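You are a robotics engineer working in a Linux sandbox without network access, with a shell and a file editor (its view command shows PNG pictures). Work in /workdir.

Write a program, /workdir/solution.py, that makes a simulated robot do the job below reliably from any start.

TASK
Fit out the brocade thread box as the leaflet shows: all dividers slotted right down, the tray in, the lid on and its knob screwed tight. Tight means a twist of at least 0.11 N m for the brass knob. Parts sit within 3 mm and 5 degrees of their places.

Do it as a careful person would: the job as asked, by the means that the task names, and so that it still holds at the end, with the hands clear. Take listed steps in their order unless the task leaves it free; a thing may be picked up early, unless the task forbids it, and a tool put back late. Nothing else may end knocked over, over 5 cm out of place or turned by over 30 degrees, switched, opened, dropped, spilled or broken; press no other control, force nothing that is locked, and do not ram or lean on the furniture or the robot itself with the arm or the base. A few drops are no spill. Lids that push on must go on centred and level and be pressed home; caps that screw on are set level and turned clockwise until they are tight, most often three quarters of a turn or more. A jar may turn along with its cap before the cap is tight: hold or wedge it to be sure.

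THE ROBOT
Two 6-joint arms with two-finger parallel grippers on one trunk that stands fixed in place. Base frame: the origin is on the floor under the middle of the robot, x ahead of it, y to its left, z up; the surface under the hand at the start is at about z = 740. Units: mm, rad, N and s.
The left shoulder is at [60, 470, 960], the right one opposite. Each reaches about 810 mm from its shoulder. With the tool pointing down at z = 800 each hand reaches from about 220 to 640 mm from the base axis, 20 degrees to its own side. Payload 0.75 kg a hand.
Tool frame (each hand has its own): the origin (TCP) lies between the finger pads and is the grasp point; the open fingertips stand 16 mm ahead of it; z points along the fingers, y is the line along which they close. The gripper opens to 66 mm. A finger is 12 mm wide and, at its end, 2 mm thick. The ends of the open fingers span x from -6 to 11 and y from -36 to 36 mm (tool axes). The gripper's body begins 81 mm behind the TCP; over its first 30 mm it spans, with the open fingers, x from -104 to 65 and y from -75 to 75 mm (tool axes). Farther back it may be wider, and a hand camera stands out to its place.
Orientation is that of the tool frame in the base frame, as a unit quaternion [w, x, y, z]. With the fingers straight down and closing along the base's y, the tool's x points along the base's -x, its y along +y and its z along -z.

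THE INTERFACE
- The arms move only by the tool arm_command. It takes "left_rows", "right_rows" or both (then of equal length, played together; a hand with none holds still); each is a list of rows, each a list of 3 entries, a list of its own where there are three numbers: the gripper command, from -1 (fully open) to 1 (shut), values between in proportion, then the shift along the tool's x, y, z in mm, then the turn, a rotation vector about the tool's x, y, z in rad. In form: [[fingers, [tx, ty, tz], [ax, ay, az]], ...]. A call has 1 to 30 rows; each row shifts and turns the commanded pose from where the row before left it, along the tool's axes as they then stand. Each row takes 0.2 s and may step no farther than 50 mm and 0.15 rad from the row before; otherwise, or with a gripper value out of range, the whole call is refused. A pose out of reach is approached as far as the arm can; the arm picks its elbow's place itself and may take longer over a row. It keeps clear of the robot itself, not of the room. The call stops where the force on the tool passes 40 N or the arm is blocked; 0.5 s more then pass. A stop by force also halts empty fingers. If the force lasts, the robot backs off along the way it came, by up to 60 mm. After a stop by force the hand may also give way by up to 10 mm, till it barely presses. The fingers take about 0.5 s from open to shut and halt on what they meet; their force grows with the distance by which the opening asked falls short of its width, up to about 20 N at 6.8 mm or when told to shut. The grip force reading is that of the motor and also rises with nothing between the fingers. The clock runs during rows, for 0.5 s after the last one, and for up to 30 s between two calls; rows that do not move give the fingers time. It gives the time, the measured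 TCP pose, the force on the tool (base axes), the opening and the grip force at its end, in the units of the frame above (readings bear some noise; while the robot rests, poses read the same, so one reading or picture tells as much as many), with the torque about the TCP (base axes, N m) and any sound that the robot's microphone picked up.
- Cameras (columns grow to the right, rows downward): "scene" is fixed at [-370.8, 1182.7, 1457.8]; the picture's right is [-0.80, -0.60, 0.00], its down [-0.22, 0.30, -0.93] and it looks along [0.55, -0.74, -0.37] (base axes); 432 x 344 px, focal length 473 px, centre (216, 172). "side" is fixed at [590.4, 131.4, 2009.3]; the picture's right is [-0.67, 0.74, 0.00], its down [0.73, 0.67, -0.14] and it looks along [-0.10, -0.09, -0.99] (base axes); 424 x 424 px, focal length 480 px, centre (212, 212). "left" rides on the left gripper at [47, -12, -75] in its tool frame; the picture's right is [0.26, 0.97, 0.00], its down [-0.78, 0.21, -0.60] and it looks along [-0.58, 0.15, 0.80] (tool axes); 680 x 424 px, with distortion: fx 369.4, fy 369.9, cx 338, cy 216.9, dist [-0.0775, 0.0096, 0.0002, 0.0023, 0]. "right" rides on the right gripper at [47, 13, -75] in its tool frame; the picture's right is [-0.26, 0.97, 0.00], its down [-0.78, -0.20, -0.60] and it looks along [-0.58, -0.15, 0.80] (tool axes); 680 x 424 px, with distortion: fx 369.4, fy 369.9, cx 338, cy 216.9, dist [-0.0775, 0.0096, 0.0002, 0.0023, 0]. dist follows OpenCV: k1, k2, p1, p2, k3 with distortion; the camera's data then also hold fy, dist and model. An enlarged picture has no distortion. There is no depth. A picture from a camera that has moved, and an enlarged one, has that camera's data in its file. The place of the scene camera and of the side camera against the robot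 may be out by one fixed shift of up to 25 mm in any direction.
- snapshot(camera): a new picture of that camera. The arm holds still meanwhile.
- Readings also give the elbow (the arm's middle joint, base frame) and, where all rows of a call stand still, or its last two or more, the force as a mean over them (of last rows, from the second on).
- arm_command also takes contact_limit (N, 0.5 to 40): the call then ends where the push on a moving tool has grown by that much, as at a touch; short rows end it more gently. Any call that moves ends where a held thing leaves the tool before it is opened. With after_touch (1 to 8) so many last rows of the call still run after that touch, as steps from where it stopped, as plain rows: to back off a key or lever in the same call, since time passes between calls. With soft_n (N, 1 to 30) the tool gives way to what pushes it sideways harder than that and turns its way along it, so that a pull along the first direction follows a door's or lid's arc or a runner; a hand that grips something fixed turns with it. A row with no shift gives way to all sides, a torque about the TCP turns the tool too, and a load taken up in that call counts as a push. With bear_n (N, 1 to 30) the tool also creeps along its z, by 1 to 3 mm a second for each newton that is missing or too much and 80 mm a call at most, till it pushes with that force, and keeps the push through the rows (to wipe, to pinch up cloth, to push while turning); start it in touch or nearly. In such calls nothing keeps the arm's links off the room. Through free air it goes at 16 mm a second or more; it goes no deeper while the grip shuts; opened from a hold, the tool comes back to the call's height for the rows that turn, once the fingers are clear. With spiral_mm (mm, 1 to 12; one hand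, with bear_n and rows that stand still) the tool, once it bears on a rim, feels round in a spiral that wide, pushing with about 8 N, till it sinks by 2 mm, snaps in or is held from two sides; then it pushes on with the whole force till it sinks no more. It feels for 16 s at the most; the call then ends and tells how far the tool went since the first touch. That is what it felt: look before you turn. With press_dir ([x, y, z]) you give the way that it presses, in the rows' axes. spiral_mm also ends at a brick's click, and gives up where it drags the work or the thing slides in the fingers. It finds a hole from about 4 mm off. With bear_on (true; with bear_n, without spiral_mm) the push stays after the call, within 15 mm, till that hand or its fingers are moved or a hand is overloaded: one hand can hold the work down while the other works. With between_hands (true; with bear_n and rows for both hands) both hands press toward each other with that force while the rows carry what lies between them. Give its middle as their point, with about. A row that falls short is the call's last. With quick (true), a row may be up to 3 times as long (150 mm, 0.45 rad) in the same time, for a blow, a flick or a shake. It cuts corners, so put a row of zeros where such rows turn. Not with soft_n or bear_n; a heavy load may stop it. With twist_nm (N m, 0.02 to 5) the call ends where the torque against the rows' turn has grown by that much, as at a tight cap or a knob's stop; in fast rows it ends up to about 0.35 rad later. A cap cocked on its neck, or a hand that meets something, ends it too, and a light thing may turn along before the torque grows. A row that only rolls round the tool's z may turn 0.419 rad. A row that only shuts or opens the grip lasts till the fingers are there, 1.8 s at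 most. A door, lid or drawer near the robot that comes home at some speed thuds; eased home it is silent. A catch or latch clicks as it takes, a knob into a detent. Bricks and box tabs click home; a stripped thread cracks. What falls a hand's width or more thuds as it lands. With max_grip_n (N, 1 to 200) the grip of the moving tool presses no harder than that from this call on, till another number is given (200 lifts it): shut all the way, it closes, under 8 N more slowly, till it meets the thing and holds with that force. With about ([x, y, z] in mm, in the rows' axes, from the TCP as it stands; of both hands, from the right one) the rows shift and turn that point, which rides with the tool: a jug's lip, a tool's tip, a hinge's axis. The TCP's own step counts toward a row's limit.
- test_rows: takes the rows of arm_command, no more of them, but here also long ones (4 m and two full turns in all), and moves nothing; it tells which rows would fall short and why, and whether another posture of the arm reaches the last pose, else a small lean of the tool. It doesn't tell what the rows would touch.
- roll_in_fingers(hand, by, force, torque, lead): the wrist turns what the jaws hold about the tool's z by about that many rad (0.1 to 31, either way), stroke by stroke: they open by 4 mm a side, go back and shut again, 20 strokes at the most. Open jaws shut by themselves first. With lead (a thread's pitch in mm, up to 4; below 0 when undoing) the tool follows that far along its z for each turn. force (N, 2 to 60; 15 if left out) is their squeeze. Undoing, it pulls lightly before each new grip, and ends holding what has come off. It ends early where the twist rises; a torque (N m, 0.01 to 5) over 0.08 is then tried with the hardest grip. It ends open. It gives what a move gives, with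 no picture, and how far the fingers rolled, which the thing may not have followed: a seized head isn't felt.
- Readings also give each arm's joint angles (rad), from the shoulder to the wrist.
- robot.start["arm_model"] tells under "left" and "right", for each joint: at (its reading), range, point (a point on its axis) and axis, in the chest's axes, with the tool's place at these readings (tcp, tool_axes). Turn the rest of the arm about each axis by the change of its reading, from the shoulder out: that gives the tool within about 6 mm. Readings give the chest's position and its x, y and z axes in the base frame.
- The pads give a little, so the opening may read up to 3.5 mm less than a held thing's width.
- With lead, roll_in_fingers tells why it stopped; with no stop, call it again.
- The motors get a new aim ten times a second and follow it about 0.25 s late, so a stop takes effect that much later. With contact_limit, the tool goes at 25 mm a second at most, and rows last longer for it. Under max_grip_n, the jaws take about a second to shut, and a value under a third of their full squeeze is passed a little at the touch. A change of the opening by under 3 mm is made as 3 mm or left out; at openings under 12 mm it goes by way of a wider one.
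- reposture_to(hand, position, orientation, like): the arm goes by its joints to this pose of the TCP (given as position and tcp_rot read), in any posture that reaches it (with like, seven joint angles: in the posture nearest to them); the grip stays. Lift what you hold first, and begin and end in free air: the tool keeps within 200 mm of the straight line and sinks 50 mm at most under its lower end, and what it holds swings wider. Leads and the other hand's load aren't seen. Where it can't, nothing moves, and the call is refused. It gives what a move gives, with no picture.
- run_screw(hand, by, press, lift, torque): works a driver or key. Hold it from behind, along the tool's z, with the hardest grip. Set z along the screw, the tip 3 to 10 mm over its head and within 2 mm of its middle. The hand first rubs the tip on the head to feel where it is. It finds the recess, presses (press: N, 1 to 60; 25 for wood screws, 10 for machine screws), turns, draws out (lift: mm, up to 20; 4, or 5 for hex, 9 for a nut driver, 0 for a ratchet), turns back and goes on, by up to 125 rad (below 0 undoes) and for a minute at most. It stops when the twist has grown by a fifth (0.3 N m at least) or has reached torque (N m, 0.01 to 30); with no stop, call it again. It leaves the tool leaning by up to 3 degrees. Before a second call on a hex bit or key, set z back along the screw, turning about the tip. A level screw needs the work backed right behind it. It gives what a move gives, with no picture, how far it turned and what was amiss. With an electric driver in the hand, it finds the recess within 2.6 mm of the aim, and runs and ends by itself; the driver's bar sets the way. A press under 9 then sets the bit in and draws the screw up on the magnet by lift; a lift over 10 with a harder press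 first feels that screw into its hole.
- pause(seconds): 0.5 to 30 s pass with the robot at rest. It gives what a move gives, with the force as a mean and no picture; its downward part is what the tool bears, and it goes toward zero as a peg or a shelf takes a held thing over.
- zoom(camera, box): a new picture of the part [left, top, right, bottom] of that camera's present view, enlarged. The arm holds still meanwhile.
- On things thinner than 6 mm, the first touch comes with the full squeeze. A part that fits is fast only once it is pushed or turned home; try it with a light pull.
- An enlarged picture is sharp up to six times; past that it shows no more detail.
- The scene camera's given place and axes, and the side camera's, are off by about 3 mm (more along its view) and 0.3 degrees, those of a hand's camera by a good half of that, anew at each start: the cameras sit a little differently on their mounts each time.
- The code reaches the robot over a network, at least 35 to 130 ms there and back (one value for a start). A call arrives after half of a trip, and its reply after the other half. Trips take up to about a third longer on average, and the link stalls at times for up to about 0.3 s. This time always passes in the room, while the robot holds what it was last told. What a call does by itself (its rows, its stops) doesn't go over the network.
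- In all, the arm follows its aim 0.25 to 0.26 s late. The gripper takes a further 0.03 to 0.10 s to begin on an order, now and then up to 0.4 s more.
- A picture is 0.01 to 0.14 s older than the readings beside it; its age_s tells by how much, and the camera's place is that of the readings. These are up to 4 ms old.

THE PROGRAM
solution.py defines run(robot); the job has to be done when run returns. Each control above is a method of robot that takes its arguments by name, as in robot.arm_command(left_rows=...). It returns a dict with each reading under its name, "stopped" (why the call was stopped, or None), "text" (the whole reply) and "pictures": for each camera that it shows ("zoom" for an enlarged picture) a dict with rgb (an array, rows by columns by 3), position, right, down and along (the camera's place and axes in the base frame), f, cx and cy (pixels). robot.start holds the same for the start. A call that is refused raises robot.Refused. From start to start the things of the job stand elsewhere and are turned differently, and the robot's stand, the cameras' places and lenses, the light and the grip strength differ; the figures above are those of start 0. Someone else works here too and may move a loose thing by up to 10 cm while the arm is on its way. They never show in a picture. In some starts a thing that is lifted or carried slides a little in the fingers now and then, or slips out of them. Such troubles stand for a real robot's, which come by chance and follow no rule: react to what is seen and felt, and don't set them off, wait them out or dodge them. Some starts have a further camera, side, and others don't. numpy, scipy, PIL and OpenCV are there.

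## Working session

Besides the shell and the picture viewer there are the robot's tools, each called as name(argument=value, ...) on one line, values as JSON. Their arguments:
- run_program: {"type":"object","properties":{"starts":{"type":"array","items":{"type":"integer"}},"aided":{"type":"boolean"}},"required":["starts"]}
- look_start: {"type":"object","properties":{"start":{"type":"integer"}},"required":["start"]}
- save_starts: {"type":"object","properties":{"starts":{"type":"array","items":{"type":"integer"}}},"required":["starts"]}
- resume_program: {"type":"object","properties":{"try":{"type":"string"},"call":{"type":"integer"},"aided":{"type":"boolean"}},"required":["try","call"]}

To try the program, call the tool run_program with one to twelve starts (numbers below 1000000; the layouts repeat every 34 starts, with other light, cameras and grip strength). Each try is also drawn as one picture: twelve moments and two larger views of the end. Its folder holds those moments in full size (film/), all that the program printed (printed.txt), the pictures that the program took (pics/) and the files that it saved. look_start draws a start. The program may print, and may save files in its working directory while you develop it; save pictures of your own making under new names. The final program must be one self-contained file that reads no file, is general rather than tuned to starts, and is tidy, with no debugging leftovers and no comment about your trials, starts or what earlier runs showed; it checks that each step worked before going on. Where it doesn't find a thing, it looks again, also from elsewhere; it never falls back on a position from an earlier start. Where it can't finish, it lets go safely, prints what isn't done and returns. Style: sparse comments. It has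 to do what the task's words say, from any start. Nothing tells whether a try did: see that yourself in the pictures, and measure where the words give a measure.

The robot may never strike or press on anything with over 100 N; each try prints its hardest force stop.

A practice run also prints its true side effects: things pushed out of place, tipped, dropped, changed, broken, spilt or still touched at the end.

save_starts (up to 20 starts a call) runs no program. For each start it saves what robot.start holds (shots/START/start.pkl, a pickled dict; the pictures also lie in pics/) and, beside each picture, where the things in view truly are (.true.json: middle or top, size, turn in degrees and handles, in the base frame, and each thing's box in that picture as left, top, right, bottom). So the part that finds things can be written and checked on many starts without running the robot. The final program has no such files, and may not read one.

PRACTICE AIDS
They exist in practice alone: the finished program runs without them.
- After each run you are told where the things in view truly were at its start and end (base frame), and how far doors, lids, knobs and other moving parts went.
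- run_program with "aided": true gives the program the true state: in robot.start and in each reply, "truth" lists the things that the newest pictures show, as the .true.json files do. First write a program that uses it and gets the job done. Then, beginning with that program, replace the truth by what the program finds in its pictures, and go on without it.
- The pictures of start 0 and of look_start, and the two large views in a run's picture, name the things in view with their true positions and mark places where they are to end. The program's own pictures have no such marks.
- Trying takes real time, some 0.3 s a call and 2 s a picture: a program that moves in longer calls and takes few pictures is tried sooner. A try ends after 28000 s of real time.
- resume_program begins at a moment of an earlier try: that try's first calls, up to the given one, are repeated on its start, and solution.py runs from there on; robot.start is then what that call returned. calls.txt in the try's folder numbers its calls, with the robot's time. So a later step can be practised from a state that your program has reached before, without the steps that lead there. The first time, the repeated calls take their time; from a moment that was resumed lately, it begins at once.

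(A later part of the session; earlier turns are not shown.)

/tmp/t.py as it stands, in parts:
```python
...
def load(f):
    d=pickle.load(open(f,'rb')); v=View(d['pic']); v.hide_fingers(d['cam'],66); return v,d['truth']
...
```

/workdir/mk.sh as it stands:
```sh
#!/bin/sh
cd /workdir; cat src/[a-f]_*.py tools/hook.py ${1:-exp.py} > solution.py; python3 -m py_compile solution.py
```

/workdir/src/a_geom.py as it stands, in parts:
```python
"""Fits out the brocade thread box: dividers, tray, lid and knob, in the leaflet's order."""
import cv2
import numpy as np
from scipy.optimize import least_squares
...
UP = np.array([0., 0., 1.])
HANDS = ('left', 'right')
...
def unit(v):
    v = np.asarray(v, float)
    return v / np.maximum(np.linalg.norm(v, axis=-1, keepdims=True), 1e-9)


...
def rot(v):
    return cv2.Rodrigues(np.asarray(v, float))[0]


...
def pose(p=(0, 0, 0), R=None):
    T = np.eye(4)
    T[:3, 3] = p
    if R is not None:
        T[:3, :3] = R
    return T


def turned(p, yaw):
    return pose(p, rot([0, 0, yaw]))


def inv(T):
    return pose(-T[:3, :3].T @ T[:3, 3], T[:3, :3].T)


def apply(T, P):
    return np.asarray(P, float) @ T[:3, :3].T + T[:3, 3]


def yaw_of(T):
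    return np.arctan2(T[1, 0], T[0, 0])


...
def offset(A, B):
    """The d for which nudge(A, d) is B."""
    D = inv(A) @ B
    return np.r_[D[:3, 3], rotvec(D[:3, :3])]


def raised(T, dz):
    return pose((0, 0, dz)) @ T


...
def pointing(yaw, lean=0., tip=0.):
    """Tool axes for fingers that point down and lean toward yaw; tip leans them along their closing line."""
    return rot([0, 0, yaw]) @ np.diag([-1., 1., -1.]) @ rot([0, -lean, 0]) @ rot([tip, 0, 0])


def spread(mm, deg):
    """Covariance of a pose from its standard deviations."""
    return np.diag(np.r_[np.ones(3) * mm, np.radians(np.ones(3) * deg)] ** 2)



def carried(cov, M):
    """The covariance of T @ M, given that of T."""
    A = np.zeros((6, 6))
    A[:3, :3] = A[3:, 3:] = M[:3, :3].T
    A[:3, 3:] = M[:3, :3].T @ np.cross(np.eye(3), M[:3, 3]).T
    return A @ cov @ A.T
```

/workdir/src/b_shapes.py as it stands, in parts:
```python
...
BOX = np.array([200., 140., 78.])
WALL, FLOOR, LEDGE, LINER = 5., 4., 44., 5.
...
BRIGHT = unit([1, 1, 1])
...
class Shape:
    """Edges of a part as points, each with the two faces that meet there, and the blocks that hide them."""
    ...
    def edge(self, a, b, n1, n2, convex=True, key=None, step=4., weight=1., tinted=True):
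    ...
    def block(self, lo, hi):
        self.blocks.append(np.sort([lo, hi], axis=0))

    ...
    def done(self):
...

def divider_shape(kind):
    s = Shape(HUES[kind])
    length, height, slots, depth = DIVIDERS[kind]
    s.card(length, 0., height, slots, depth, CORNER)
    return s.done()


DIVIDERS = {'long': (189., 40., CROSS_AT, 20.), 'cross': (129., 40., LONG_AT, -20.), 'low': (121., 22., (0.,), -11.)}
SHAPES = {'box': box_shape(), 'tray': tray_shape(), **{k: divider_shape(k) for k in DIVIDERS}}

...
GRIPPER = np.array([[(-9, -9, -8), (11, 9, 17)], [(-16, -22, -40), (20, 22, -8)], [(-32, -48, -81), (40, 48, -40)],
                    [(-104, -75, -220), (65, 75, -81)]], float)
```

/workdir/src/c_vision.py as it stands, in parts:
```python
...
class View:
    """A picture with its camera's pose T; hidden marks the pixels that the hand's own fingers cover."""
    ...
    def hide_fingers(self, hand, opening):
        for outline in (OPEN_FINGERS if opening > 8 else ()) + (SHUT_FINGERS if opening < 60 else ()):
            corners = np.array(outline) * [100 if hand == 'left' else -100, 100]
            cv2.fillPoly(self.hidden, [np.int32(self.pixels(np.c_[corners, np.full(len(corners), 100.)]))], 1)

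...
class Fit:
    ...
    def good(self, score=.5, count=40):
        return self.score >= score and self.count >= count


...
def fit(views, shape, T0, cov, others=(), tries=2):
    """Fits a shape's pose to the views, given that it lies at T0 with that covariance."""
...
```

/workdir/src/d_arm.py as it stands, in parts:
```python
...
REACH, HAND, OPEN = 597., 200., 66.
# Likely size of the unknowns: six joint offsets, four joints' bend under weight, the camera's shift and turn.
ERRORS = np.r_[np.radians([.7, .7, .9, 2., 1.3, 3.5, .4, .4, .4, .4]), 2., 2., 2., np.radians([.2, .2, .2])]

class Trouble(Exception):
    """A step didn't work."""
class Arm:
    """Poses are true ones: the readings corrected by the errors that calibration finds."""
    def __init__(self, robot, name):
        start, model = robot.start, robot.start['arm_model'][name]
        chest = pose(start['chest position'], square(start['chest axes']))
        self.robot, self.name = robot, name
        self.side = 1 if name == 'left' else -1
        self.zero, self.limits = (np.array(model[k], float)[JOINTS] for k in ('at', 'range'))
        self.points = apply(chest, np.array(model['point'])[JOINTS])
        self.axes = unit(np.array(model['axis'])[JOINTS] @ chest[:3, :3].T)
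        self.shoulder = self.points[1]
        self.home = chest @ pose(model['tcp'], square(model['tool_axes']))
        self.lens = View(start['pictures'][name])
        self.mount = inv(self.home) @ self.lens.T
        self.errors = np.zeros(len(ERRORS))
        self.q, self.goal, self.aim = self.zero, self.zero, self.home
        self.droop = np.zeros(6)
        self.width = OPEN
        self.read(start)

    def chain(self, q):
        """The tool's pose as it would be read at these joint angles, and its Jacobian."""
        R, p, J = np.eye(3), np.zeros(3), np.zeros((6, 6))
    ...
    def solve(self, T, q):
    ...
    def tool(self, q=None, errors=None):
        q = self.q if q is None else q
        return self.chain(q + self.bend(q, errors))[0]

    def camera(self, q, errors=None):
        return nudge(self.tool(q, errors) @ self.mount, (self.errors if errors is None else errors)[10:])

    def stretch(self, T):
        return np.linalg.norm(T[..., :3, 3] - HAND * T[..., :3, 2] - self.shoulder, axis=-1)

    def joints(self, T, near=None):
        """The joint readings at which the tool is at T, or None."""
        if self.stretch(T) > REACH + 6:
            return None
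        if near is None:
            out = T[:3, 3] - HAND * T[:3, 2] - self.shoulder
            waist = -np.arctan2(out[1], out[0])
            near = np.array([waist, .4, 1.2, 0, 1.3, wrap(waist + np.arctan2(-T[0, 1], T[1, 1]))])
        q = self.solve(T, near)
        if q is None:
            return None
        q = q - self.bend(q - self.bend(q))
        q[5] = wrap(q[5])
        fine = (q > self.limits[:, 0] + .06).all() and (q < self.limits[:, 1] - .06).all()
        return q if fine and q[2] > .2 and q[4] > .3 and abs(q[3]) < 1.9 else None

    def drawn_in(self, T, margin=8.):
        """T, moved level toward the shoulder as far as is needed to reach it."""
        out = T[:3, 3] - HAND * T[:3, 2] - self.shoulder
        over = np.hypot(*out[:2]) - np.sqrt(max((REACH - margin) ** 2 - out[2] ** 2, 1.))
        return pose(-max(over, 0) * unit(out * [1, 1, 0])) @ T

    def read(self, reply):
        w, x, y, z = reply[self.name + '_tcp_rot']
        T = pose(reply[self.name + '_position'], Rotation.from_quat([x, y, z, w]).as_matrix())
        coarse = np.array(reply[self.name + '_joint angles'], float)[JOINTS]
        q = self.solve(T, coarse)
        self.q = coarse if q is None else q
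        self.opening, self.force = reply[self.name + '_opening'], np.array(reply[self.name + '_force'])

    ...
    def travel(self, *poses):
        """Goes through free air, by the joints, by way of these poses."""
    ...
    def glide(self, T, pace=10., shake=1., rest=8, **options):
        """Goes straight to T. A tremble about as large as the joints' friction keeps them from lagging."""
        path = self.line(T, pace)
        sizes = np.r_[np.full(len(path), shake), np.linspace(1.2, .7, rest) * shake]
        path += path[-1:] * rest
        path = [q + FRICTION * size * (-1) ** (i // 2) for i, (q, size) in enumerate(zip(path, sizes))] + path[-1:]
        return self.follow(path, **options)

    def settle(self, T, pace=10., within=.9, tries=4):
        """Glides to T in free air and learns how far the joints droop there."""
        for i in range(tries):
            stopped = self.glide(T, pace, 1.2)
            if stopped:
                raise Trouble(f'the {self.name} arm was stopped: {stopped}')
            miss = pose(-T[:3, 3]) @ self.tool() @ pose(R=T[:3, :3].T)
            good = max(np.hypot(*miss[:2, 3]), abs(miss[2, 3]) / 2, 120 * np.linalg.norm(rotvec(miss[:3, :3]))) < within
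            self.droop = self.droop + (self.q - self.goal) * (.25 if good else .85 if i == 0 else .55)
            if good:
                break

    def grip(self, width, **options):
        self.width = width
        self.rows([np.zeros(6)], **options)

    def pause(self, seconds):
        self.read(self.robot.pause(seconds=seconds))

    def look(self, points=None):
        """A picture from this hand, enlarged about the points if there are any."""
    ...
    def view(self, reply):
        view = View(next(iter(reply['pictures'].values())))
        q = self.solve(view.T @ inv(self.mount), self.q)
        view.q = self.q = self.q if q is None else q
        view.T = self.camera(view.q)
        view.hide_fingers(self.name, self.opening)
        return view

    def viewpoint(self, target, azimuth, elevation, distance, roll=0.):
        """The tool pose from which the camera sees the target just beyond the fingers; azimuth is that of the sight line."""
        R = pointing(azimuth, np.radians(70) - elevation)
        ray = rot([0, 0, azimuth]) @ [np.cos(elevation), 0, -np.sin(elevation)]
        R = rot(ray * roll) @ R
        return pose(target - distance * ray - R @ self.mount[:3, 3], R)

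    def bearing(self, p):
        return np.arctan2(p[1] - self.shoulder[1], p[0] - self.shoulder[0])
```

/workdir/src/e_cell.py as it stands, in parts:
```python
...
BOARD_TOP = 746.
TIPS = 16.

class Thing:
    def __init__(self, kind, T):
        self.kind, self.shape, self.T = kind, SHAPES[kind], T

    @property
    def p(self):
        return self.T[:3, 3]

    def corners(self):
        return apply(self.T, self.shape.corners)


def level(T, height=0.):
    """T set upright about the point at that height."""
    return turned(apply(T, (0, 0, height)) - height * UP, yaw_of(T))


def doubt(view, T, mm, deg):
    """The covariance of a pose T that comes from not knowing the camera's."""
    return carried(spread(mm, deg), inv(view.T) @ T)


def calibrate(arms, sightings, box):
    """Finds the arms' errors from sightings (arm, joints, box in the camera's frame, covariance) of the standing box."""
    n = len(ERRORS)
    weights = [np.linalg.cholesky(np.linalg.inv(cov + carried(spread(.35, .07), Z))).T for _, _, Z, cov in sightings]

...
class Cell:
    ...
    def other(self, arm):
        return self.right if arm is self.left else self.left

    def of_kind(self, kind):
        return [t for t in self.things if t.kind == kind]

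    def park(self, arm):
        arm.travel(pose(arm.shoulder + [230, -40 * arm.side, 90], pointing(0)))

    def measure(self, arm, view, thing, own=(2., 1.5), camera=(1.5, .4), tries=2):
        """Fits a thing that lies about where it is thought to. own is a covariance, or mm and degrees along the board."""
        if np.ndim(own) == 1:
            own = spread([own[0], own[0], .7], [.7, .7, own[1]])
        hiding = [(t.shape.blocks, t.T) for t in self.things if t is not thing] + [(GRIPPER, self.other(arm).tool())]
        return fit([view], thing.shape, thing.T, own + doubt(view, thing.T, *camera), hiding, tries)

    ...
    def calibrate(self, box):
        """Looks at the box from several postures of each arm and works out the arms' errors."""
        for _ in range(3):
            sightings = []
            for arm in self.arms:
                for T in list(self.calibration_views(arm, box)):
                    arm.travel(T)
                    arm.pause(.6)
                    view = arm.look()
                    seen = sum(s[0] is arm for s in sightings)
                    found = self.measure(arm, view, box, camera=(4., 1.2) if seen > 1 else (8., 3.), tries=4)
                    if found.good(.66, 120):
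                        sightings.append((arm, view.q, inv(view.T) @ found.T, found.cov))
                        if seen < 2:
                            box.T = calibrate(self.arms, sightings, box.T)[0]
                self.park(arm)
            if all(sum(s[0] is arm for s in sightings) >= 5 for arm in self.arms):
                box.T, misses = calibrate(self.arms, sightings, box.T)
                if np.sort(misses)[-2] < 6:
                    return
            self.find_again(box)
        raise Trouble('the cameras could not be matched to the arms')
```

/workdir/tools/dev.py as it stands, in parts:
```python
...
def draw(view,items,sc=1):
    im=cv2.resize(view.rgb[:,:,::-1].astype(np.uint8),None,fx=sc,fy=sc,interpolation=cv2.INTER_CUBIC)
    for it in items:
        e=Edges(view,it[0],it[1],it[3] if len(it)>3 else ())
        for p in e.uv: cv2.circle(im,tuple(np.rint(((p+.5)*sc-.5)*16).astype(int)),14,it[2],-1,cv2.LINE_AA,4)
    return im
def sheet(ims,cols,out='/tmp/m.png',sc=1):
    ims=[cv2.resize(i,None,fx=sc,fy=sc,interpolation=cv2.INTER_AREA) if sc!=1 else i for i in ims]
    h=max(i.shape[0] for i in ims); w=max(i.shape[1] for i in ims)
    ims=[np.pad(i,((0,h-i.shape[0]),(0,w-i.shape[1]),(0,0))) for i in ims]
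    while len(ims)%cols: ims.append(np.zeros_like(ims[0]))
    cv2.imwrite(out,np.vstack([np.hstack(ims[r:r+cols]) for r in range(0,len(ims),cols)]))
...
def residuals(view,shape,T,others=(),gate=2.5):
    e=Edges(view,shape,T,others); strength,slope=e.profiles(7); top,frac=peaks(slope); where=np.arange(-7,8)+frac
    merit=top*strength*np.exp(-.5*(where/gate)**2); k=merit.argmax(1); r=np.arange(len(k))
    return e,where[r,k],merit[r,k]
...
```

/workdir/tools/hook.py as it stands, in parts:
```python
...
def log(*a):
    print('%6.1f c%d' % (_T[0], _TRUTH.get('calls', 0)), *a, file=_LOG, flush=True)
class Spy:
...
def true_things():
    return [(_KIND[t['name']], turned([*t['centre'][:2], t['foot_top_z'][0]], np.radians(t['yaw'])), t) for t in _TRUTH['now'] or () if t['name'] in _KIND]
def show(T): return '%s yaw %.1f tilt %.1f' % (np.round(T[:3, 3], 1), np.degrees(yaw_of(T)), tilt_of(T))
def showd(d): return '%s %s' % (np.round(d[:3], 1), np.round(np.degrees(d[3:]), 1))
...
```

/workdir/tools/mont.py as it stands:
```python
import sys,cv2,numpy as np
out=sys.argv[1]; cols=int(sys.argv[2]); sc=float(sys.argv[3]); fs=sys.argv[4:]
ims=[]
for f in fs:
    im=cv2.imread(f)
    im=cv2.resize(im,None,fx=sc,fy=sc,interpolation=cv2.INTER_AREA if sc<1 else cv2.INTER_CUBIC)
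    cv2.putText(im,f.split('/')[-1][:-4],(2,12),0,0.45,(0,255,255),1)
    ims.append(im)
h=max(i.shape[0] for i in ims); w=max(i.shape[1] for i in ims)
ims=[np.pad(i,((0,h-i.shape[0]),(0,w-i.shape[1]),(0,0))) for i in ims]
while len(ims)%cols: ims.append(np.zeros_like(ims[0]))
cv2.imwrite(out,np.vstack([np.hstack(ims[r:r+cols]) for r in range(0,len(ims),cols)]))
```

```bash
cd /workdir && python3 - <<'EOF'
s=open('src/d_arm.py').read()
s=s.replace("""        self.lens = View(start['pictures'][name])
        self.mount = inv(self.home) @ self.lens.T
""","")
s=s.replace("""        self.read(start)
""","""        self.read(start)
        self.lens = View(start['pictures'][name])
        self.mount = inv(self.chain(self.q)[0]) @ self.lens.T
""")
open('src/d_arm.py','w').write(s)
EOF
cat > /tmp/t3.py <<'EOF'
exec(open('/workdir/tools/dev.py').read())
class Rb: pass
data=[]
for k in range(34):
    r=Rb(); r.start=pickle.load(open(f'shots/{k}/start.pkl','rb'))
    for h in HANDS:
        a=Arm(r,h); v=a.lens; v.T=a.mount; data.append(v)
print(np.ptp([v.T[:3,3] for v in data[::2]],axis=0),data[0].T[:3,3],data[1].T[:3,3])
def make(p):
    s=Shape(-BRIGHT)
    for e in(-1,1):
        A=np.array((p['ax'],33*e,p['az'])); B=np.array((p['bx'],33*e,p['bz'])); C=np.array((p['cx'],33*e,-45)); D=np.array((p['dx'],50*e,-20)); A2=np.array((p['ex'],35*e,14))
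        def ed(a,b,n1,n2,n): s.edge(a,b,n1,n2,step=np.linalg.norm(a-b)/n)
        ed(B+(0,0,-2),C,(0,-e,0),(-1,0,0),20); ed(A,B,(0,-e,0),(0,0,1),8); ed(A2,D,(1,0,.3),(-.5,e,.5),16)
    s.block((0,0,100),(1,1,101))
    return s.done()
p=dict(ax=8.,az=15.7,bx=-2.,bz=15.,cx=-11.,dx=16.,ex=8.)
for it in range(7):
    S=make(p); dP=[]
    for k in p:
        q=dict(p); q[k]+=1e-3; dP.append((make(q).points-S.points)*1e3)
    H=np.eye(len(p))*.01; b=np.zeros(len(p)); sh=[]; sc=[]; rs=[]
    for v in data:
        cov=doubt(v,np.eye(4),1.6 if it>1 else 2.5,.17 if it>1 else 1.)
        f=fit([v],S,np.eye(4),cov,tries=1); sc.append(f.score)
        if f.score<(.3 if it<2 else .6): continue
        e,m,w=residuals(v,S,f.T,(),4 if it<3 else 1.5); idx=[np.abs(S.points-x).sum(1).argmin() for x in e.points]
        G=np.stack([(e.J[:,:3]*d[idx]).sum(1) for d in dP],1); I=np.linalg.inv(doubt(v,np.eye(4),1.6,.17))
        A=(e.J.T*w)@e.J+I; C=(e.J.T*w)@G; g=e.J.T@(w*m)+I@offset(f.T,np.eye(4)); Ai=np.linalg.inv(A)
        H+=(G.T*w)@G-C.T@Ai@C; b+=G.T@(w*m)-C.T@Ai@g; sh.append(offset(v.T,inv(f.T)@v.T)); rs.append(np.sqrt((w*m*m).sum()/w.sum()))
    for k,d in zip(p,np.linalg.solve(H,b)): p[k]+=d
    print({k:round(float(x),2) for k,x in p.items()},len(sh),np.median(sc).round(2),np.mean(rs).round(2),np.mean(sh,0)[:3],np.std(sh,0)[:3],np.degrees(np.std(sh,0)[3:]))
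print(np.sort(sc).round(2)[:12],np.sqrt(np.diag(f.cov))[:3])
sheet([draw(v,[(S,fit([v],S,np.eye(4),doubt(v,np.eye(4),1.6,.17)).T,(0,255,255))]) for v in data[2:4]],2,'/tmp/f.png')
EOF
python3 /tmp/t3.py
```

```text
[1.6  1.76 0.8 ] [ 47.6  -12.39 -76.1 ] [ 47.4   12.98 -75.59]
{'ax': 9.05, 'az': 18.59, 'bx': -2.4, 'bz': 18.52, 'cx': -12.58, 'dx': 16.25, 'ex': 9.47} 68 0.86 0.75 [ 0.16 -0.35 -0.96] [4.32 0.99 1.97] [0.26 2.07 0.6 ]
{'ax': 10.18, 'az': 18.91, 'bx': -2.48, 'bz': 18.85, 'cx': -12.62, 'dx': 16.22, 'ex': 9.51} 68 0.91 0.53 [ 0.08 -0.54  2.17] [3.95 1.01 1.92] [0.21 1.86 0.34]
{'ax': 10.92, 'az': 18.59, 'bx': -1.96, 'bz': 18.41, 'cx': -12.9, 'dx': 16.36, 'ex': 9.62} 45 0.61 1.55 [ 0.19 -1.25  2.61] [1.61 1.06 2.07] [0.03 0.18 0.13]
{'ax': 11.49, 'az': 17.18, 'bx': -1.92, 'bz': 17.14, 'cx': -13.83, 'dx': 15.82, 'ex': 9.05} 50 0.63 0.79 [ 0.21 -1.28  1.64] [1.58 1.09 1.8 ] [0.03 0.21 0.15]
{'ax': 12.01, 'az': 16.59, 'bx': -1.86, 'bz': 16.69, 'cx': -14.14, 'dx': 15.76, 'ex': 8.98} 65 0.71 0.59 [ 0.02 -0.51  0.81] [1.25 1.1  1.93] [0.04 0.16 0.14]
{'ax': 12.39, 'az': 16.28, 'bx': -1.89, 'bz': 16.37, 'cx': -14.24, 'dx': 15.68, 'ex': 8.9} 65 0.72 0.5 [ 0.   -0.34  0.58] [1.17 1.11 1.96] [0.04 0.1  0.12]
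{'ax': 12.74, 'az': 16.24, 'bx': -1.9, 'bz': 16.27, 'cx': -14.27, 'dx': 15.66, 'ex': 8.88} 65 0.72 0.47 [ 0.   -0.21  0.4 ] [1.14 1.11 1.97] [0.04 0.09 0.11]
[0.57 0.59 0.59 0.6  0.61 0.62 0.65 0.67 0.67 0.68 0.68 0.69] [0.09 0.08 0.24]
```

```bash
cd /workdir && cat > /tmp/t4.py <<'EOF'
exec(open('/workdir/tools/dev.py').read())
for run in ('007_start1','007_start4'):
  M=[]
  for f in sorted(glob.glob(f'runs/{run}/left*.pkl')):
    d=pickle.load(open(f,'rb')); r=d['read']; w,x,y,z=r['left_tcp_rot']; T=pose(r['left_position'],Rotation.from_quat([x,y,z,w]).as_matrix()); M.append((inv(T)@View(d['pic']).T)[:3,3])
  print(np.mean(M,0),np.std(M,0))
for k in (1,4,5,6,7):
    r=pickle.load(open(f'shots/{k}/start.pkl','rb')); w,x,y,z=r['left_tcp_rot']; T=pose(r['left_position'],Rotation.from_quat([x,y,z,w]).as_matrix()); print(k,(inv(T)@View(r['pictures']['left']).T)[:3,3])
EOF
python3 /tmp/t4.py
```

```text
[ 47.22 -12.07 -76.13] [0.36 0.21 0.13]
[ 47.53 -12.67 -76.4 ] [0.22 0.34 0.19]
1 [ 46.84 -11.79 -75.9 ]
4 [ 47.84 -12.13 -76.5 ]
5 [ 47.58 -12.68 -76.13]
6 [ 47.39 -11.83 -76.31]
7 [ 47.56 -12.02 -76.54]
```

View /tmp/f.png

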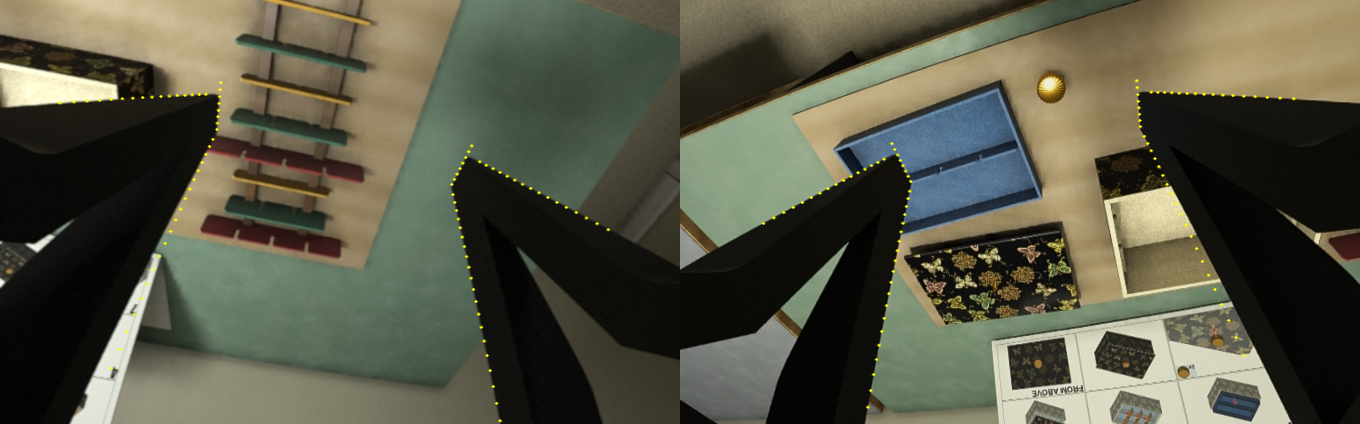

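```bash
cd /workdir && python3 - <<'EOF'
s=open('/tmp/t3.py').read()
s=s.replace("A=np.array((p['ax'],33*e,p['az'])); B=np.array((p['bx'],33*e,p['bz'])); C=np.array((p['cx'],33*e,-45));","A=np.array((8,33*e,p['az'])); B=np.array((0,33*e,p['bz']));")
s=s.replace("ed(B+(0,0,-2),C,(0,-e,0),(-1,0,0),20); ed(A,B,(0,-e,0),(0,0,1),8)","ed(A,B,(0,-e,0),(0,0,1),12)")
s=s.replace("p=dict(ax=8.,az=15.7,bx=-2.,bz=15.,cx=-11.,dx=16.,ex=8.)","p=dict(az=16.2,bz=16.2,dx=15.7,ex=8.9)").replace("1.6 if it>1 else 2.5,.17 if it>1 else 1.","2.,.17").replace("range(7)","range(5)")
open('/tmp/t3.py','w').write(s)
EOF
python3 /tmp/t3.py
```

```text
[1.6  1.76 0.8 ] [ 47.6  -12.39 -76.1 ] [ 47.4   12.98 -75.59]
{'az': 15.77, 'bz': 15.84, 'dx': 15.44, 'ex': 8.66} 68 0.94 0.39 [ 0.01 -0.19  0.06] [1.21 1.1  2.05] [0.03 0.02 0.12]
{'az': 15.81, 'bz': 15.88, 'dx': 15.44, 'ex': 8.66} 68 0.94 0.4 [ 0.02  0.16 -0.2 ] [1.23 1.1  2.07] [0.03 0.02 0.11]
{'az': 15.81, 'bz': 15.88, 'dx': 15.44, 'ex': 8.66} 68 0.94 0.4 [ 0.02  0.15 -0.17] [1.23 1.1  2.07] [0.03 0.02 0.11]
{'az': 15.84, 'bz': 15.91, 'dx': 15.44, 'ex': 8.65} 68 0.94 0.2 [ 0.02  0.15 -0.17] [1.23 1.1  2.07] [0.03 0.02 0.11]
{'az': 15.84, 'bz': 15.91, 'dx': 15.44, 'ex': 8.65} 68 0.94 0.2 [ 0.02  0.13 -0.13] [1.23 1.1  2.07] [0.03 0.02 0.11]
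[0.64 0.65 0.69 0.76 0.76 0.83 0.85 0.87 0.87 0.88 0.88 0.89] [0.1  0.1  0.24]
```

```bash
cd /workdir && python3 - <<'EOF'
s=open('src/b_shapes.py').read()
s=s.replace('''def divider_shape(kind):''','''def fingers_shape():
    """The outline of the open fingertips as their own hand's camera sees it, in the tool's frame."""
    s = Shape(-BRIGHT)
    for e in (-1, 1):
        s.edge((8, 33 * e, 15.85), (0, 33 * e, 15.9), (0, -e, 0), UP, step=.7)
        s.edge((8.65, 35 * e, 14), (15.45, 50 * e, -20), (1, 0, .3), (-.5, e, .5), step=2.4)
    s.block((-6, -36, 0), (-5, -35, 1))
    return s.done()


def divider_shape(kind):''')
s=s.replace("SHAPES = {'box'","SHAPES = {'fingers': fingers_shape(), 'box'")
open('src/b_shapes.py','w').write(s)
s=open('src/d_arm.py').read()
s=s.replace("2., 2., 2., np.radians([.2, .2, .2])]",".4, .4, .4, np.radians([.2, .2, .2])]")
s=s.replace("        self.mount = inv(self.chain(self.q)[0]) @ self.lens.T\n","        self.mount = self.stated_mount = inv(self.chain(self.q)[0]) @ self.lens.T\n")
s=s.replace("q = self.solve(view.T @ inv(self.mount), self.q)","q = self.solve(view.T @ inv(self.stated_mount), self.q)")
s=s.replace('''    def viewpoint(''','''    def find_mount(self, views):
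        """Learns from the fingertips in its pictures how the camera truly sits on the hand."""
        views = [copy(v) for v in views]
        for v in views:
            v.T, v.hidden = self.stated_mount, np.zeros_like(v.hidden)
        found = fit(views, SHAPES['fingers'], pose(), carried(spread(2., .17), inv(self.stated_mount)), tries=3)
        if found.good(.5):
            self.mount = inv(found.T) @ self.stated_mount

    def viewpoint(''')
open('src/d_arm.py','w').write(s)
s=open('src/a_geom.py').read()
s=s.replace("import cv2\n","from copy import copy\n\nimport cv2\n",1)
open('src/a_geom.py','w').write(s)
EOF
cat >> tools/dev.py <<'EOF'
def loadv(f):
    d=pickle.load(open(f,'rb')); p=dict(d['pic']); p['rgb']=cv2.imdecode(p['rgb'],1); v=View(p); v.read_T=v.T; v.T=d['T']; v.q=d['q']; v.hand=d['hand']; v.truth=d['truth']; v.hide_fingers(d['hand'],d['opening']); return v
KIND={'low divider':'low','cross divider':'cross','long divider':'long','lift-out tray':'tray','brocade thread box':'box','brocade lid':'lid','brass knob':'knob'}
def Tof(t): return turned([*t['centre'][:2],t['foot_top_z'][0]],np.radians(t['yaw']))
EOF
rm -f /tmp/m.png; python3 tools/mont.py /tmp/m.png 3 0.8 runs/012_start29/v02{2,3,4}.jpg runs/012_start5/v00{1,2,5}.jpg
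```

```text
(no output)
```

View /tmp/m.png

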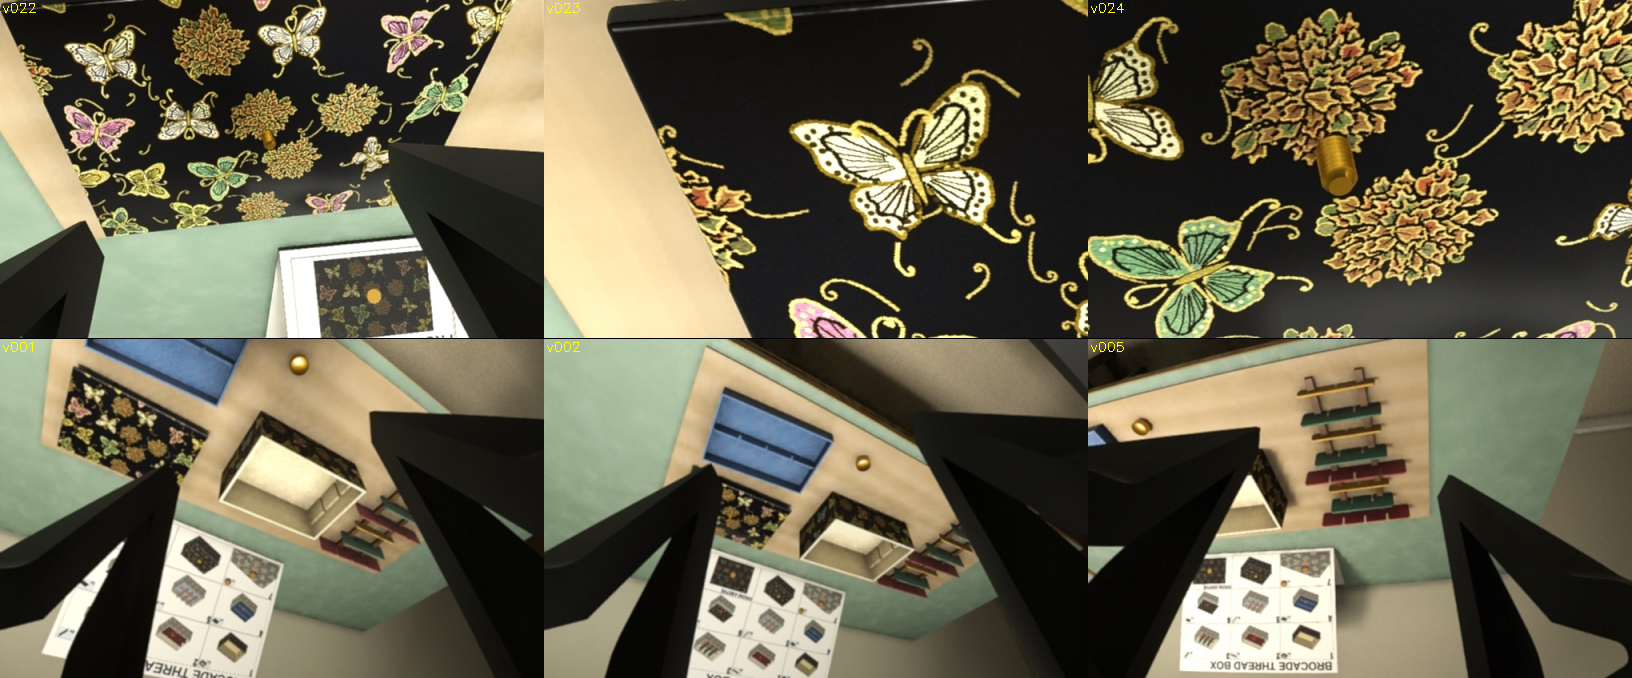

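```bash
cd /workdir && python3 - <<'EOF'
s=open('src/e_cell.py').read()
a=s.index("class Thing:"); b=s.index("def level(")
s=s[:a]+'''class Thing:
    """A part and its pose, which is kept against whatever carries it: an arm, another thing or nothing."""

    def __init__(self, kind, T):
        self.kind, self.shape, self.carrier, self.rel = kind, SHAPES[kind], None, T

    @property
    def T(self):
        return self.rel if self.carrier is None else self.carrier.T @ self.rel

    @property
    def p(self):
        return self.T[:3, 3]

    def put(self, T):
        self.rel = T if self.carrier is None else inv(self.carrier.T) @ T

    def attach(self, carrier):
        T, self.carrier = self.T, carrier
        self.put(T)

    def corners(self):
        return apply(self.T, self.shape.corners)


'''+s[b:]
s=s.replace("box.T = calibrate(self.arms, sightings, box.T)[0]","box.put(calibrate(self.arms, sightings, box.T)[0])")
s=s.replace("""                box.T, misses = calibrate(self.arms, sightings, box.T)
""","""                T, misses = calibrate(self.arms, sightings, box.T)
                box.put(T)
""")
s=s.replace("(GRIPPER, self.other(arm).tool())","(GRIPPER, self.other(arm).T)")
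open('src/e_cell.py','w').write(s)
s=open('src/d_arm.py').read()
s=s.replace('''    def camera(self, q, errors=None):''','''    @property
    def T(self):
        return self.tool()

    def camera(self, q, errors=None):''')
s=s.replace("miss = pose(-T[:3, 3]) @ self.tool() @ pose(R=T[:3, :3].T)","miss = pose(-T[:3, 3]) @ self.T @ pose(R=T[:3, :3].T)")
s=s.replace("""pace=10., within=.9, tries=4""","""pace=10., within=1., tries=3""")
s=s.replace("R = pointing(azimuth, np.radians(70) - elevation)","R = pointing(azimuth, np.radians(67) - elevation)")
open('src/d_arm.py','w').write(s)
EOF
cat > src/f_job.py <<'EOF'


# ---------------------------------------------------------------- the job

CARRY = BOARD_TOP + BOX[2] + 45
IN_HAND = spread([3., 1.2, 3.], [1.2, 4., 1.])


def pinch(point, yaw, lean):
    """The tool's pose with the middle of its fingertips at that point."""
    return pose(point, pointing(yaw, np.radians(lean))) @ pose((-3, 0, -TIPS))


def about(point, turn):
    return pose(point, rot(turn)) @ pose(-np.asarray(point, float))


class Job(Cell):
    def watch(self, eye, height=80.):
        """Brings the idle hand's camera to where it sees the box and what is held over it."""
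        target = self.box.p + height * UP
        for azimuth, elevation in ((52, 42), (62, 42), (42, 42), (72, 45), (62, 34), (52, 52)):
            T = eye.viewpoint(target, -eye.side * np.radians(azimuth), np.radians(elevation), 380)
            if eye.joints(T) is not None:
                eye.travel(T)
                return eye.glide(T)
        raise Trouble('there is no place to watch the box from')

    def rise(self, arm, z=CARRY + 40):
        T = arm.tool(arm.goal)
        if T[2, 3] < z:
            arm.glide(arm.drawn_in(raised(T, z - T[2, 3])), 25, 0, 0)

    def slide_box(self, arm, grasp, to):
        box = self.box
        T = box.T @ grasp
        arm.travel(arm.drawn_in(raised(T, 90)), raised(T, 45))
        arm.grip(22)
        arm.settle(raised(T, 26))
        arm.glide(T, 8, rest=4)
        arm.grip(0)
        log('wall', arm.opening, show(arm.T))
        box.attach(arm)
        arm.glide(raised(to @ grasp, -2), 10)
        box.attach(None)
        box.put(level(box.T))
        log('slid', show(box.T), arm.force)
        arm.grip(22)
        arm.glide(raised(arm.tool(arm.goal), 45), 15, 0, 0)
        arm.grip(OPEN)
        self.rise(arm)

    def take_card(self, arm, card, grasp, tip=0., depth=10., **squeeze):
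        height = DIVIDERS[card.kind][1]
        slant = about((0, 0, height - depth / 2), (tip, 0, 0)) @ grasp
        T = card.T @ slant
        arm.travel(arm.drawn_in(raised(T, 130)), arm.drawn_in(raised(T, 70)))
        arm.glide(arm.tool(arm.goal), rest=4)
        found = self.measure(arm, arm.look(), card, (3., 1.5))
        card.put(level(found.T, height))
        T = card.T @ slant
        arm.grip(20)
        arm.settle(raised(T, depth + 6))
        arm.glide(T, 5)
        log('at grasp', showd(offset(T, arm.T)))
        arm.grip(0, **squeeze)
        log('shut', arm.opening, showd(offset(T, arm.T)), arm.force)
        card.carrier, card.rel = arm, inv(grasp)
        for dz in (8, 16, 30):
            arm.glide(raised(T, dz), 3, rest=4)
            log('lift', dz, arm.opening, showd(offset(raised(T, dz), arm.T)), arm.force)
            self.other(arm).look(card.corners())
        arm.grip(0, max_grip_n=200)
        self.rise(arm)

    def sight(self, eye, part, own=IN_HAND):
        view = eye.look(np.vstack([self.box.corners(), part.corners()]))
        found = self.measure(eye, view, self.box, (2.5, 1.5), (1., .3))
        if found.good(.5, 100):
            self.box.put(found.T)
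        found = self.measure(eye, view, part, own, (.3, .1))
        if found.good(.45, 30):
            part.put(found.T)
        log('hold', showd(offset(pose(), part.rel)))

    def slot_in(self, arm, card, seat, entry):
        eye, box = self.other(arm), self.box

        def at(z):
            return box.T @ raised(seat, z - seat[2, 3]) @ inv(card.rel)

        def tell(s):
            log(s, 'card in seat frame', showd(offset(box.T @ seat, card.T)), arm.force, arm.opening)
        arm.travel(arm.drawn_in(at(BOX[2] + 50)))
        arm.settle(at(BOX[2] + 12), tries=2)
        self.sight(eye, card)
        tell('hover')
        arm.settle(at(BOX[2] + 4))
        tell('rim')
        arm.glide(at(entry + 5), 4)
        tell('entry')
        self.sight(eye, card)
        tell('entry seen')
        arm.settle(at(entry + 3), tries=2)
        tell('entry set')
        arm.glide(at(entry - 10), 2, rest=4)
        tell('in')
        arm.glide(at(seat[2, 3] - 3), 4)
        tell('down')
        self.sight(eye, card)
        tell('down seen')
        arm.grip(14)
        card.attach(box)
        arm.glide(raised(arm.tool(arm.goal), 70), 12, 0, 0)
        arm.grip(OPEN)
        self.rise(arm)
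        self.sight(eye, card, spread(1.5, 1.5))
        tell('left')
EOF
cat > exp.py <<'EOF'
def begin(robot):
    c=Job(robot); L,R=c.arms
    seen={}
    def note():
        for k,T,t in true_things(): seen[(k,round(T[0,3]),round(T[1,3]))]=T
    note()
    c.park(L)
    for arm,aims in ((R,((560,10),(430,-130),(540,-290))),(L,((520,-10),(520,270)))):
        views=[]
        for x,y in aims:
            p=np.array([x,y,746.]); arm.travel(arm.viewpoint(p,arm.bearing(p),np.radians(60),520)); arm.pause(.6); views.append(arm.look()); note()
        arm.find_mount(views)
        c.park(arm)
    c.things=[Thing(k[0],T) for k,T in seen.items() if k[0] in SHAPES]
    c.box=box=c.of_kind('box')[0]; T0=box.T
    c.calibrate(box)
    for t in c.things:
        if t is not box: t.put(level(box.T@inv(T0)@t.T))
    return c
def wedge(c,arm,card,G,depth):
    H=DIVIDERS[card.kind][1]
    for tip in np.radians(np.arange(0,40,1.)):
        for sg in (1,-1):
            if arm.stretch(card.T@about((0,0,H-depth/2),(sg*tip,0,0))@G)<REACH-1: log('tip',np.degrees(tip)); return sg*tip
def run(robot):
    c=begin(Spy(robot)); L,R=c.arms; box=c.box
    c.watch(R)
    c.slide_box(L,pinch((0,-67.5,58),0,25),turned((500,box.p[1]+30,box.p[2]),yaw_of(box.T)))
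    c.watch(R); f=c.measure(R,R.look(),box,(6,5)); box.put(f.T)
    longs=sorted(c.of_kind('long'),key=lambda t:-t.p[0])
    for card,y in zip(longs,(21.5,-21.5)):
        G=pinch((-18,0,40-10),0,24)
        c.take_card(L,card,G,wedge(c,L,card,G,10),10)
        c.slot_in(L,card,pose((0,y,FLOOR)),LEDGE)
    cross=sorted(c.of_kind('cross'),key=lambda t:-t.p[0])
    for card,x in zip(cross[:1],(0,)):
        G=pinch((2,0,40-11),0,24)
        c.take_card(L,card,G,wedge(c,L,card,G,11),11)
        c.slot_in(L,card,turned((x,0,FLOOR),np.pi/2),LEDGE)
EOF
./mk.sh
```

```text
(no output)
```

run_program(starts=[5], aided=true)

```text
start 5: the program crashed; ended at 119 s after 67 calls; force stops 0; side effects: none; picture: runs/013_start5/film.png
truly, at the start (base frame, mm): low divider middle [465.0, 300.0, 757.0], turned -90.0 degrees; cross divider middle [505.0, 300.0, 766.0], turned -90.0 degrees; low divider middle [545.0, 300.0, 757.0], turned -90.0 degrees; cross divider middle [585.0, 300.0, 766.0], turned -90.0 degrees; long divider middle [625.0, 300.0, 766.0], turned -90.0 degrees; low divider middle [665.0, 300.0, 757.0], turned -90.0 degrees; cross divider middle [705.0, 300.0, 766.0], turned -90.0 degrees; long divider middle [745.0, 300.0, 766.0], turned -90.0 degrees; lift-out tray middle [515.0, -220.0, 759.0], turned -87.0 degrees; brocade lid middle [695.0, -220.0, 768.0], turned -92.0 degrees; brass knob middle [466.0, -52.0, 755.0], turned -17.0 degrees
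truly, at the end (base frame, mm): low divider middle [465.0, 300.0, 757.0], turned -90.0 degrees; cross divider middle [505.0, 300.0, 766.0], turned -90.0 degrees; low divider middle [545.0, 300.0, 757.0], turned -90.0 degrees; cross divider middle [585.0, 300.0, 766.0], turned -90.0 degrees; long divider middle [625.0, 300.0, 766.0], turned -90.0 degrees; low divider middle [665.0, 300.0, 757.0], turned -90.0 degrees; cross divider middle [705.0, 300.0, 766.0], turned -90.0 degrees; long divider middle [745.0, 300.0, 766.0], turned -90.0 degrees; lift-out tray middle [515.0, -220.0, 759.0], turned -87.0 degrees; brocade lid middle [695.0, -220.0, 768.0], turned -92.0 degrees; brass knob middle [466.0, -52.0, 755.0], turned -17.0 degrees; brocade thread box middle [625.0, 40.0, 785.0], turned -90.0 degrees; cartonnage board middle [605.0, 40.0, 749.0], turned -90.0 degrees
Traceback (most recent call last):
  File "solution.py", line 1007, in run
    c.slide_box(L,pinch((0,-67.5,58),0,25),turned((500,box.p[1]+30,box.p[2]),yaw_of(box.T)))
    ~~~~~~~~~~~^^^^^^^^^^^^^^^^^^^^^^^^^^^^^^^^^^^^^^^^^^^^^^^^^^^^^^^^^^^^^^^^^^^^^^^^^^^^^
  File "solution.py", line 841, in slide_box
    arm.travel(arm.drawn_in(raised(T, 90)), raised(T, 45))
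    ~~~~~~~~~~^^^^^^^^^^^^^^^^^^^^^^^^^^^^^^^^^^^^^^^^^^^^
  File "solution.py", line 603, in travel
    raise Trouble(f'the {self.name} arm has no posture for a pose')
<run_path>.Trouble: the left arm has no posture for a pose
```

```bash
cd /workdir && sed -n '/fit v021/,$p' runs/013_start5/log.txt | cut -c1-170
```

```text
(no output)
```

```bash
cd /workdir && python3 - <<'EOF'
s=open('src/f_job.py').read()
s=s.replace('''    def slide_box(self, arm, grasp, to):
        box = self.box
''','''    def wall_hold(self, to):
        """The best arm and hold on a wall for sliding the box to that pose, with its cost."""
        way = unit(offset(self.box.T, to)[:3])
        options = []
        for yaw in np.arange(4) * np.pi / 2:
            along, out = rot([0, 0, yaw]).T[:2]
            for side, shift, lean in product((1, -1), (0, -20, -40), (10, 22, 34)):
                point = side * out * (BOX - WALL) / 2 + shift * along + (BOX[2] - 18) * UP
                grasp = pinch(point, yaw, lean)
                for arm in self.arms:
                    if max(arm.stretch(raised(T @ grasp, 30)) for T in (self.box.T, to)) < REACH - 4:
                        options.append((abs(np.cross(point, way)[2]) + lean / 2, arm, grasp))
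        return min(options, key=lambda o: o[0], default=None)

    def slide_box(self, to):
        box = self.box
        _, arm, grasp = self.wall_hold(to)
''')
s=s.replace("arm.travel(arm.drawn_in(raised(T, 90)), raised(T, 45))","arm.travel(arm.drawn_in(raised(T, 90)), arm.drawn_in(raised(T, 45)))")
s=s.replace("arm.glide(raised(arm.tool(arm.goal), 45), 15, 0, 0)","arm.glide(raised(arm.tool(arm.goal), 30), 15, 0, 0)")
s=s.replace("arm.glide(raised(arm.tool(arm.goal), 70), 12, 0, 0)","arm.glide(arm.drawn_in(raised(arm.tool(arm.goal), 60), 0), 12, 0, 0)")
open('src/f_job.py','w').write(s)
s=open('src/a_geom.py').read()
s=s.replace("from copy import copy\n","from copy import copy\nfrom itertools import product\n",1)
open('src/a_geom.py','w').write(s)
s=open('exp.py').read()
s=s.replace("""    c.watch(R)
    c.slide_box(L,pinch((0,-67.5,58),0,25),turned((500,box.p[1]+30,box.p[2]),yaw_of(box.T)))""","""    c.slide_box(turned((box.p[0]-135,box.p[1]+45,box.p[2]),yaw_of(box.T)))""")
open('exp.py','w').write(s)
EOF
./mk.sh
```

```text
(no output)
```

run_program(starts=[5], aided=true)

```text
start 5: the program crashed; ended at 155 s after 84 calls; force stops 0; side effects: none; picture: runs/014_start5/film.png
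truly, at the start (base frame, mm): low divider middle [465.0, 300.0, 757.0], turned -90.0 degrees; cross divider middle [505.0, 300.0, 766.0], turned -90.0 degrees; low divider middle [545.0, 300.0, 757.0], turned -90.0 degrees; cross divider middle [585.0, 300.0, 766.0], turned -90.0 degrees; long divider middle [625.0, 300.0, 766.0], turned -90.0 degrees; low divider middle [665.0, 300.0, 757.0], turned -90.0 degrees; cross divider middle [705.0, 300.0, 766.0], turned -90.0 degrees; long divider middle [745.0, 300.0, 766.0], turned -90.0 degrees; lift-out tray middle [515.0, -220.0, 759.0], turned -87.0 degrees; brocade lid middle [695.0, -220.0, 768.0], turned -92.0 degrees; brass knob middle [466.0, -52.0, 755.0], turned -17.0 degrees
truly, at the end (base frame, mm): low divider middle [465.0, 300.0, 757.0], turned -90.0 degrees; cross divider middle [505.0, 300.0, 766.0], turned -90.0 degrees; low divider middle [545.0, 300.0, 757.0], turned -90.0 degrees; cross divider middle [585.0, 300.0, 766.0], turned -90.0 degrees; long divider middle [625.0, 300.0, 766.0], turned -90.0 degrees; low divider middle [665.0, 300.0, 757.0], turned -90.0 degrees; cross divider middle [705.0, 300.0, 766.0], turned -90.0 degrees; long divider middle [745.0, 300.0, 766.0], turned -90.0 degrees; lift-out tray middle [515.0, -220.0, 759.0], turned -87.0 degrees; brocade lid middle [695.0, -220.0, 768.0], turned -92.0 degrees; brass knob middle [466.0, -52.0, 755.0], turned -17.0 degrees; cartonnage board middle [605.0, 40.0, 749.0], turned -90.0 degrees; brocade thread box middle [489.0, 87.0, 785.0], turned -89.0 degrees; thread box leaflet middle [959.0, -19.0, 873.0], turned -94.0 degrees
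Traceback (most recent call last):
  File "solution.py", line 1027, in run
    c.take_card(L,card,G,wedge(c,L,card,G,10),10)
    ~~~~~~~~~~~^^^^^^^^^^^^^^^^^^^^^^^^^^^^^^^^^^
  File "solution.py", line 883, in take_card
    arm.settle(raised(T, depth + 6))
    ~~~~~~~~~~^^^^^^^^^^^^^^^^^^^^^^
  File "solution.py", line 636, in settle
    stopped = self.glide(T, pace, 1.2)
  File "solution.py", line 627, in glide
    path = self.line(T, pace)
  File "solution.py", line 622, in line
    raise Trouble(f'a pose is beyond the reach of the {self.name} arm')
<run_path>.Trouble: a pose is beyond the reach of the left arm
```

```bash
cd /workdir && sed -n '/fit v021/,$p' runs/014_start5/log.txt | cut -c1-170
```

```text
 146.7 c80   fit v021 box 0.82/277 [489.7  84.4 745.3] yaw -89.3 tilt 0.3 step [ 0.  -0.6  0.3] [0.2 0.2 0.2] true [489.0, 87.0] 746.0 -89.0 0
 146.7 c80 tip 29.999999999999996
 153.0 c83   fit v022 long 0.66/103 [747.5 290.5 744.6] yaw -89.9 tilt 0.8 step [ 4.3  1.  -0.4] [0.  0.8 0.5] true [745.0, 300.0] 746.0 -90.0 0
```

```bash
cd /workdir && python3 - <<'EOF'
s=open('src/d_arm.py').read()
s=s.replace('''        return np.linalg.norm(T[..., :3, 3] - HAND * T[..., :3, 2] - self.shoulder, axis=-1)
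''','''        """How far the wrist is from the shoulder, plus what the shoulder's limit costs when the wrist is low."""
        out = T[..., :3, 3] - HAND * T[..., :3, 2] - self.shoulder
        return np.linalg.norm(out, axis=-1) + np.clip(3 - out[..., 2] / 4.2, 0, 30)
''')
s=s.replace("self.limits[:, 0] + .06).all() and (q < self.limits[:, 1] - .06)","self.limits[:, 0] + .01).all() and (q < self.limits[:, 1] - .01)")
a=s.index("        out = T[:3, 3] - HAND * T[:3, 2] - self.shoulder\n        over"); b=s.index("    def read(")
s=s[:a]+'''        inward = unit((self.shoulder - T[:3, 3] + HAND * T[:3, 2]) * [1, 1, 0])
        for _ in range(4):
            T = pose(inward * max(self.stretch(T) - REACH + margin, 0)) @ T
        return T

'''+s[b:]
open('src/d_arm.py','w').write(s)
EOF
sed -i 's/<REACH-1: log/<REACH-2: log/' exp.py; ./mk.sh
```

```text
(no output)
```

run_program(starts=[5], aided=true)

```text
start 5: the program crashed; ended at 177 s after 97 calls; force stops 1, the hardest at 40 N; side effects: tbox long1 is still touched; picture: runs/015_start5/film.png
truly, at the start (base frame, mm): low divider middle [465.0, 300.0, 757.0], turned -90.0 degrees; cross divider middle [505.0, 300.0, 766.0], turned -90.0 degrees; low divider middle [545.0, 300.0, 757.0], turned -90.0 degrees; cross divider middle [585.0, 300.0, 766.0], turned -90.0 degrees; long divider middle [625.0, 300.0, 766.0], turned -90.0 degrees; low divider middle [665.0, 300.0, 757.0], turned -90.0 degrees; cross divider middle [705.0, 300.0, 766.0], turned -90.0 degrees; long divider middle [745.0, 300.0, 766.0], turned -90.0 degrees; lift-out tray middle [515.0, -220.0, 759.0], turned -87.0 degrees; brocade lid middle [695.0, -220.0, 768.0], turned -92.0 degrees; brass knob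 middle [466.0, -52.0, 755.0], turned -17.0 degrees
truly, at the end (base frame, mm): low divider middle [327.0, 142.0, 757.0], turned -83.0 degrees; cross divider middle [369.0, 147.0, 766.0], turned -83.0 degrees; low divider middle [406.0, 151.0, 757.0], turned -83.0 degrees; cross divider middle [448.0, 157.0, 766.0], turned -83.0 degrees; long divider middle [488.0, 161.0, 766.0], turned -83.0 degrees; low divider middle [525.0, 165.0, 757.0], turned -83.0 degrees; cross divider middle [568.0, 170.0, 766.0], turned -83.0 degrees; long divider middle [605.0, 174.0, 767.0], turned -84.0 degrees; lift-out tray middle [437.0, -368.0, 759.0], turned -80.0 degrees; brocade lid middle [616.0, -348.0, 768.0], turned -85.0 degrees; brass knob middle [369.0, -207.0, 755.0], turned -10.0 degrees; brocade thread box middle [379.0, -64.0, 785.0], turned -82.0 degrees; cartonnage board middle [496.0, -100.0, 749.0], turned -83.0 degrees; thread box leaflet middle [959.0, -19.0, 873.0], turned -94.0 degrees; cone board middle [755.0, 40.0, 425.0], turned -90.0 degrees
Traceback (most recent call last):
  File "solution.py", line 1031, in run
    c.slot_in(L,card,pose((0,y,FLOOR)),LEDGE)
    ~~~~~~~~~^^^^^^^^^^^^^^^^^^^^^^^^^^^^^^^^
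  File "solution.py", line 917, in slot_in
    arm.travel(arm.drawn_in(at(BOX[2] + 50)))
    ~~~~~~~~~~^^^^^^^^^^^^^^^^^^^^^^^^^^^^^^^
  File "solution.py", line 615, in travel
    raise Trouble(f'the {self.name} arm was stopped: {stopped}')
<run_path>.Trouble: the left arm was stopped: stopped in row 9 (left hand): the arm was blocked; the commanded pose is now the measured one
```

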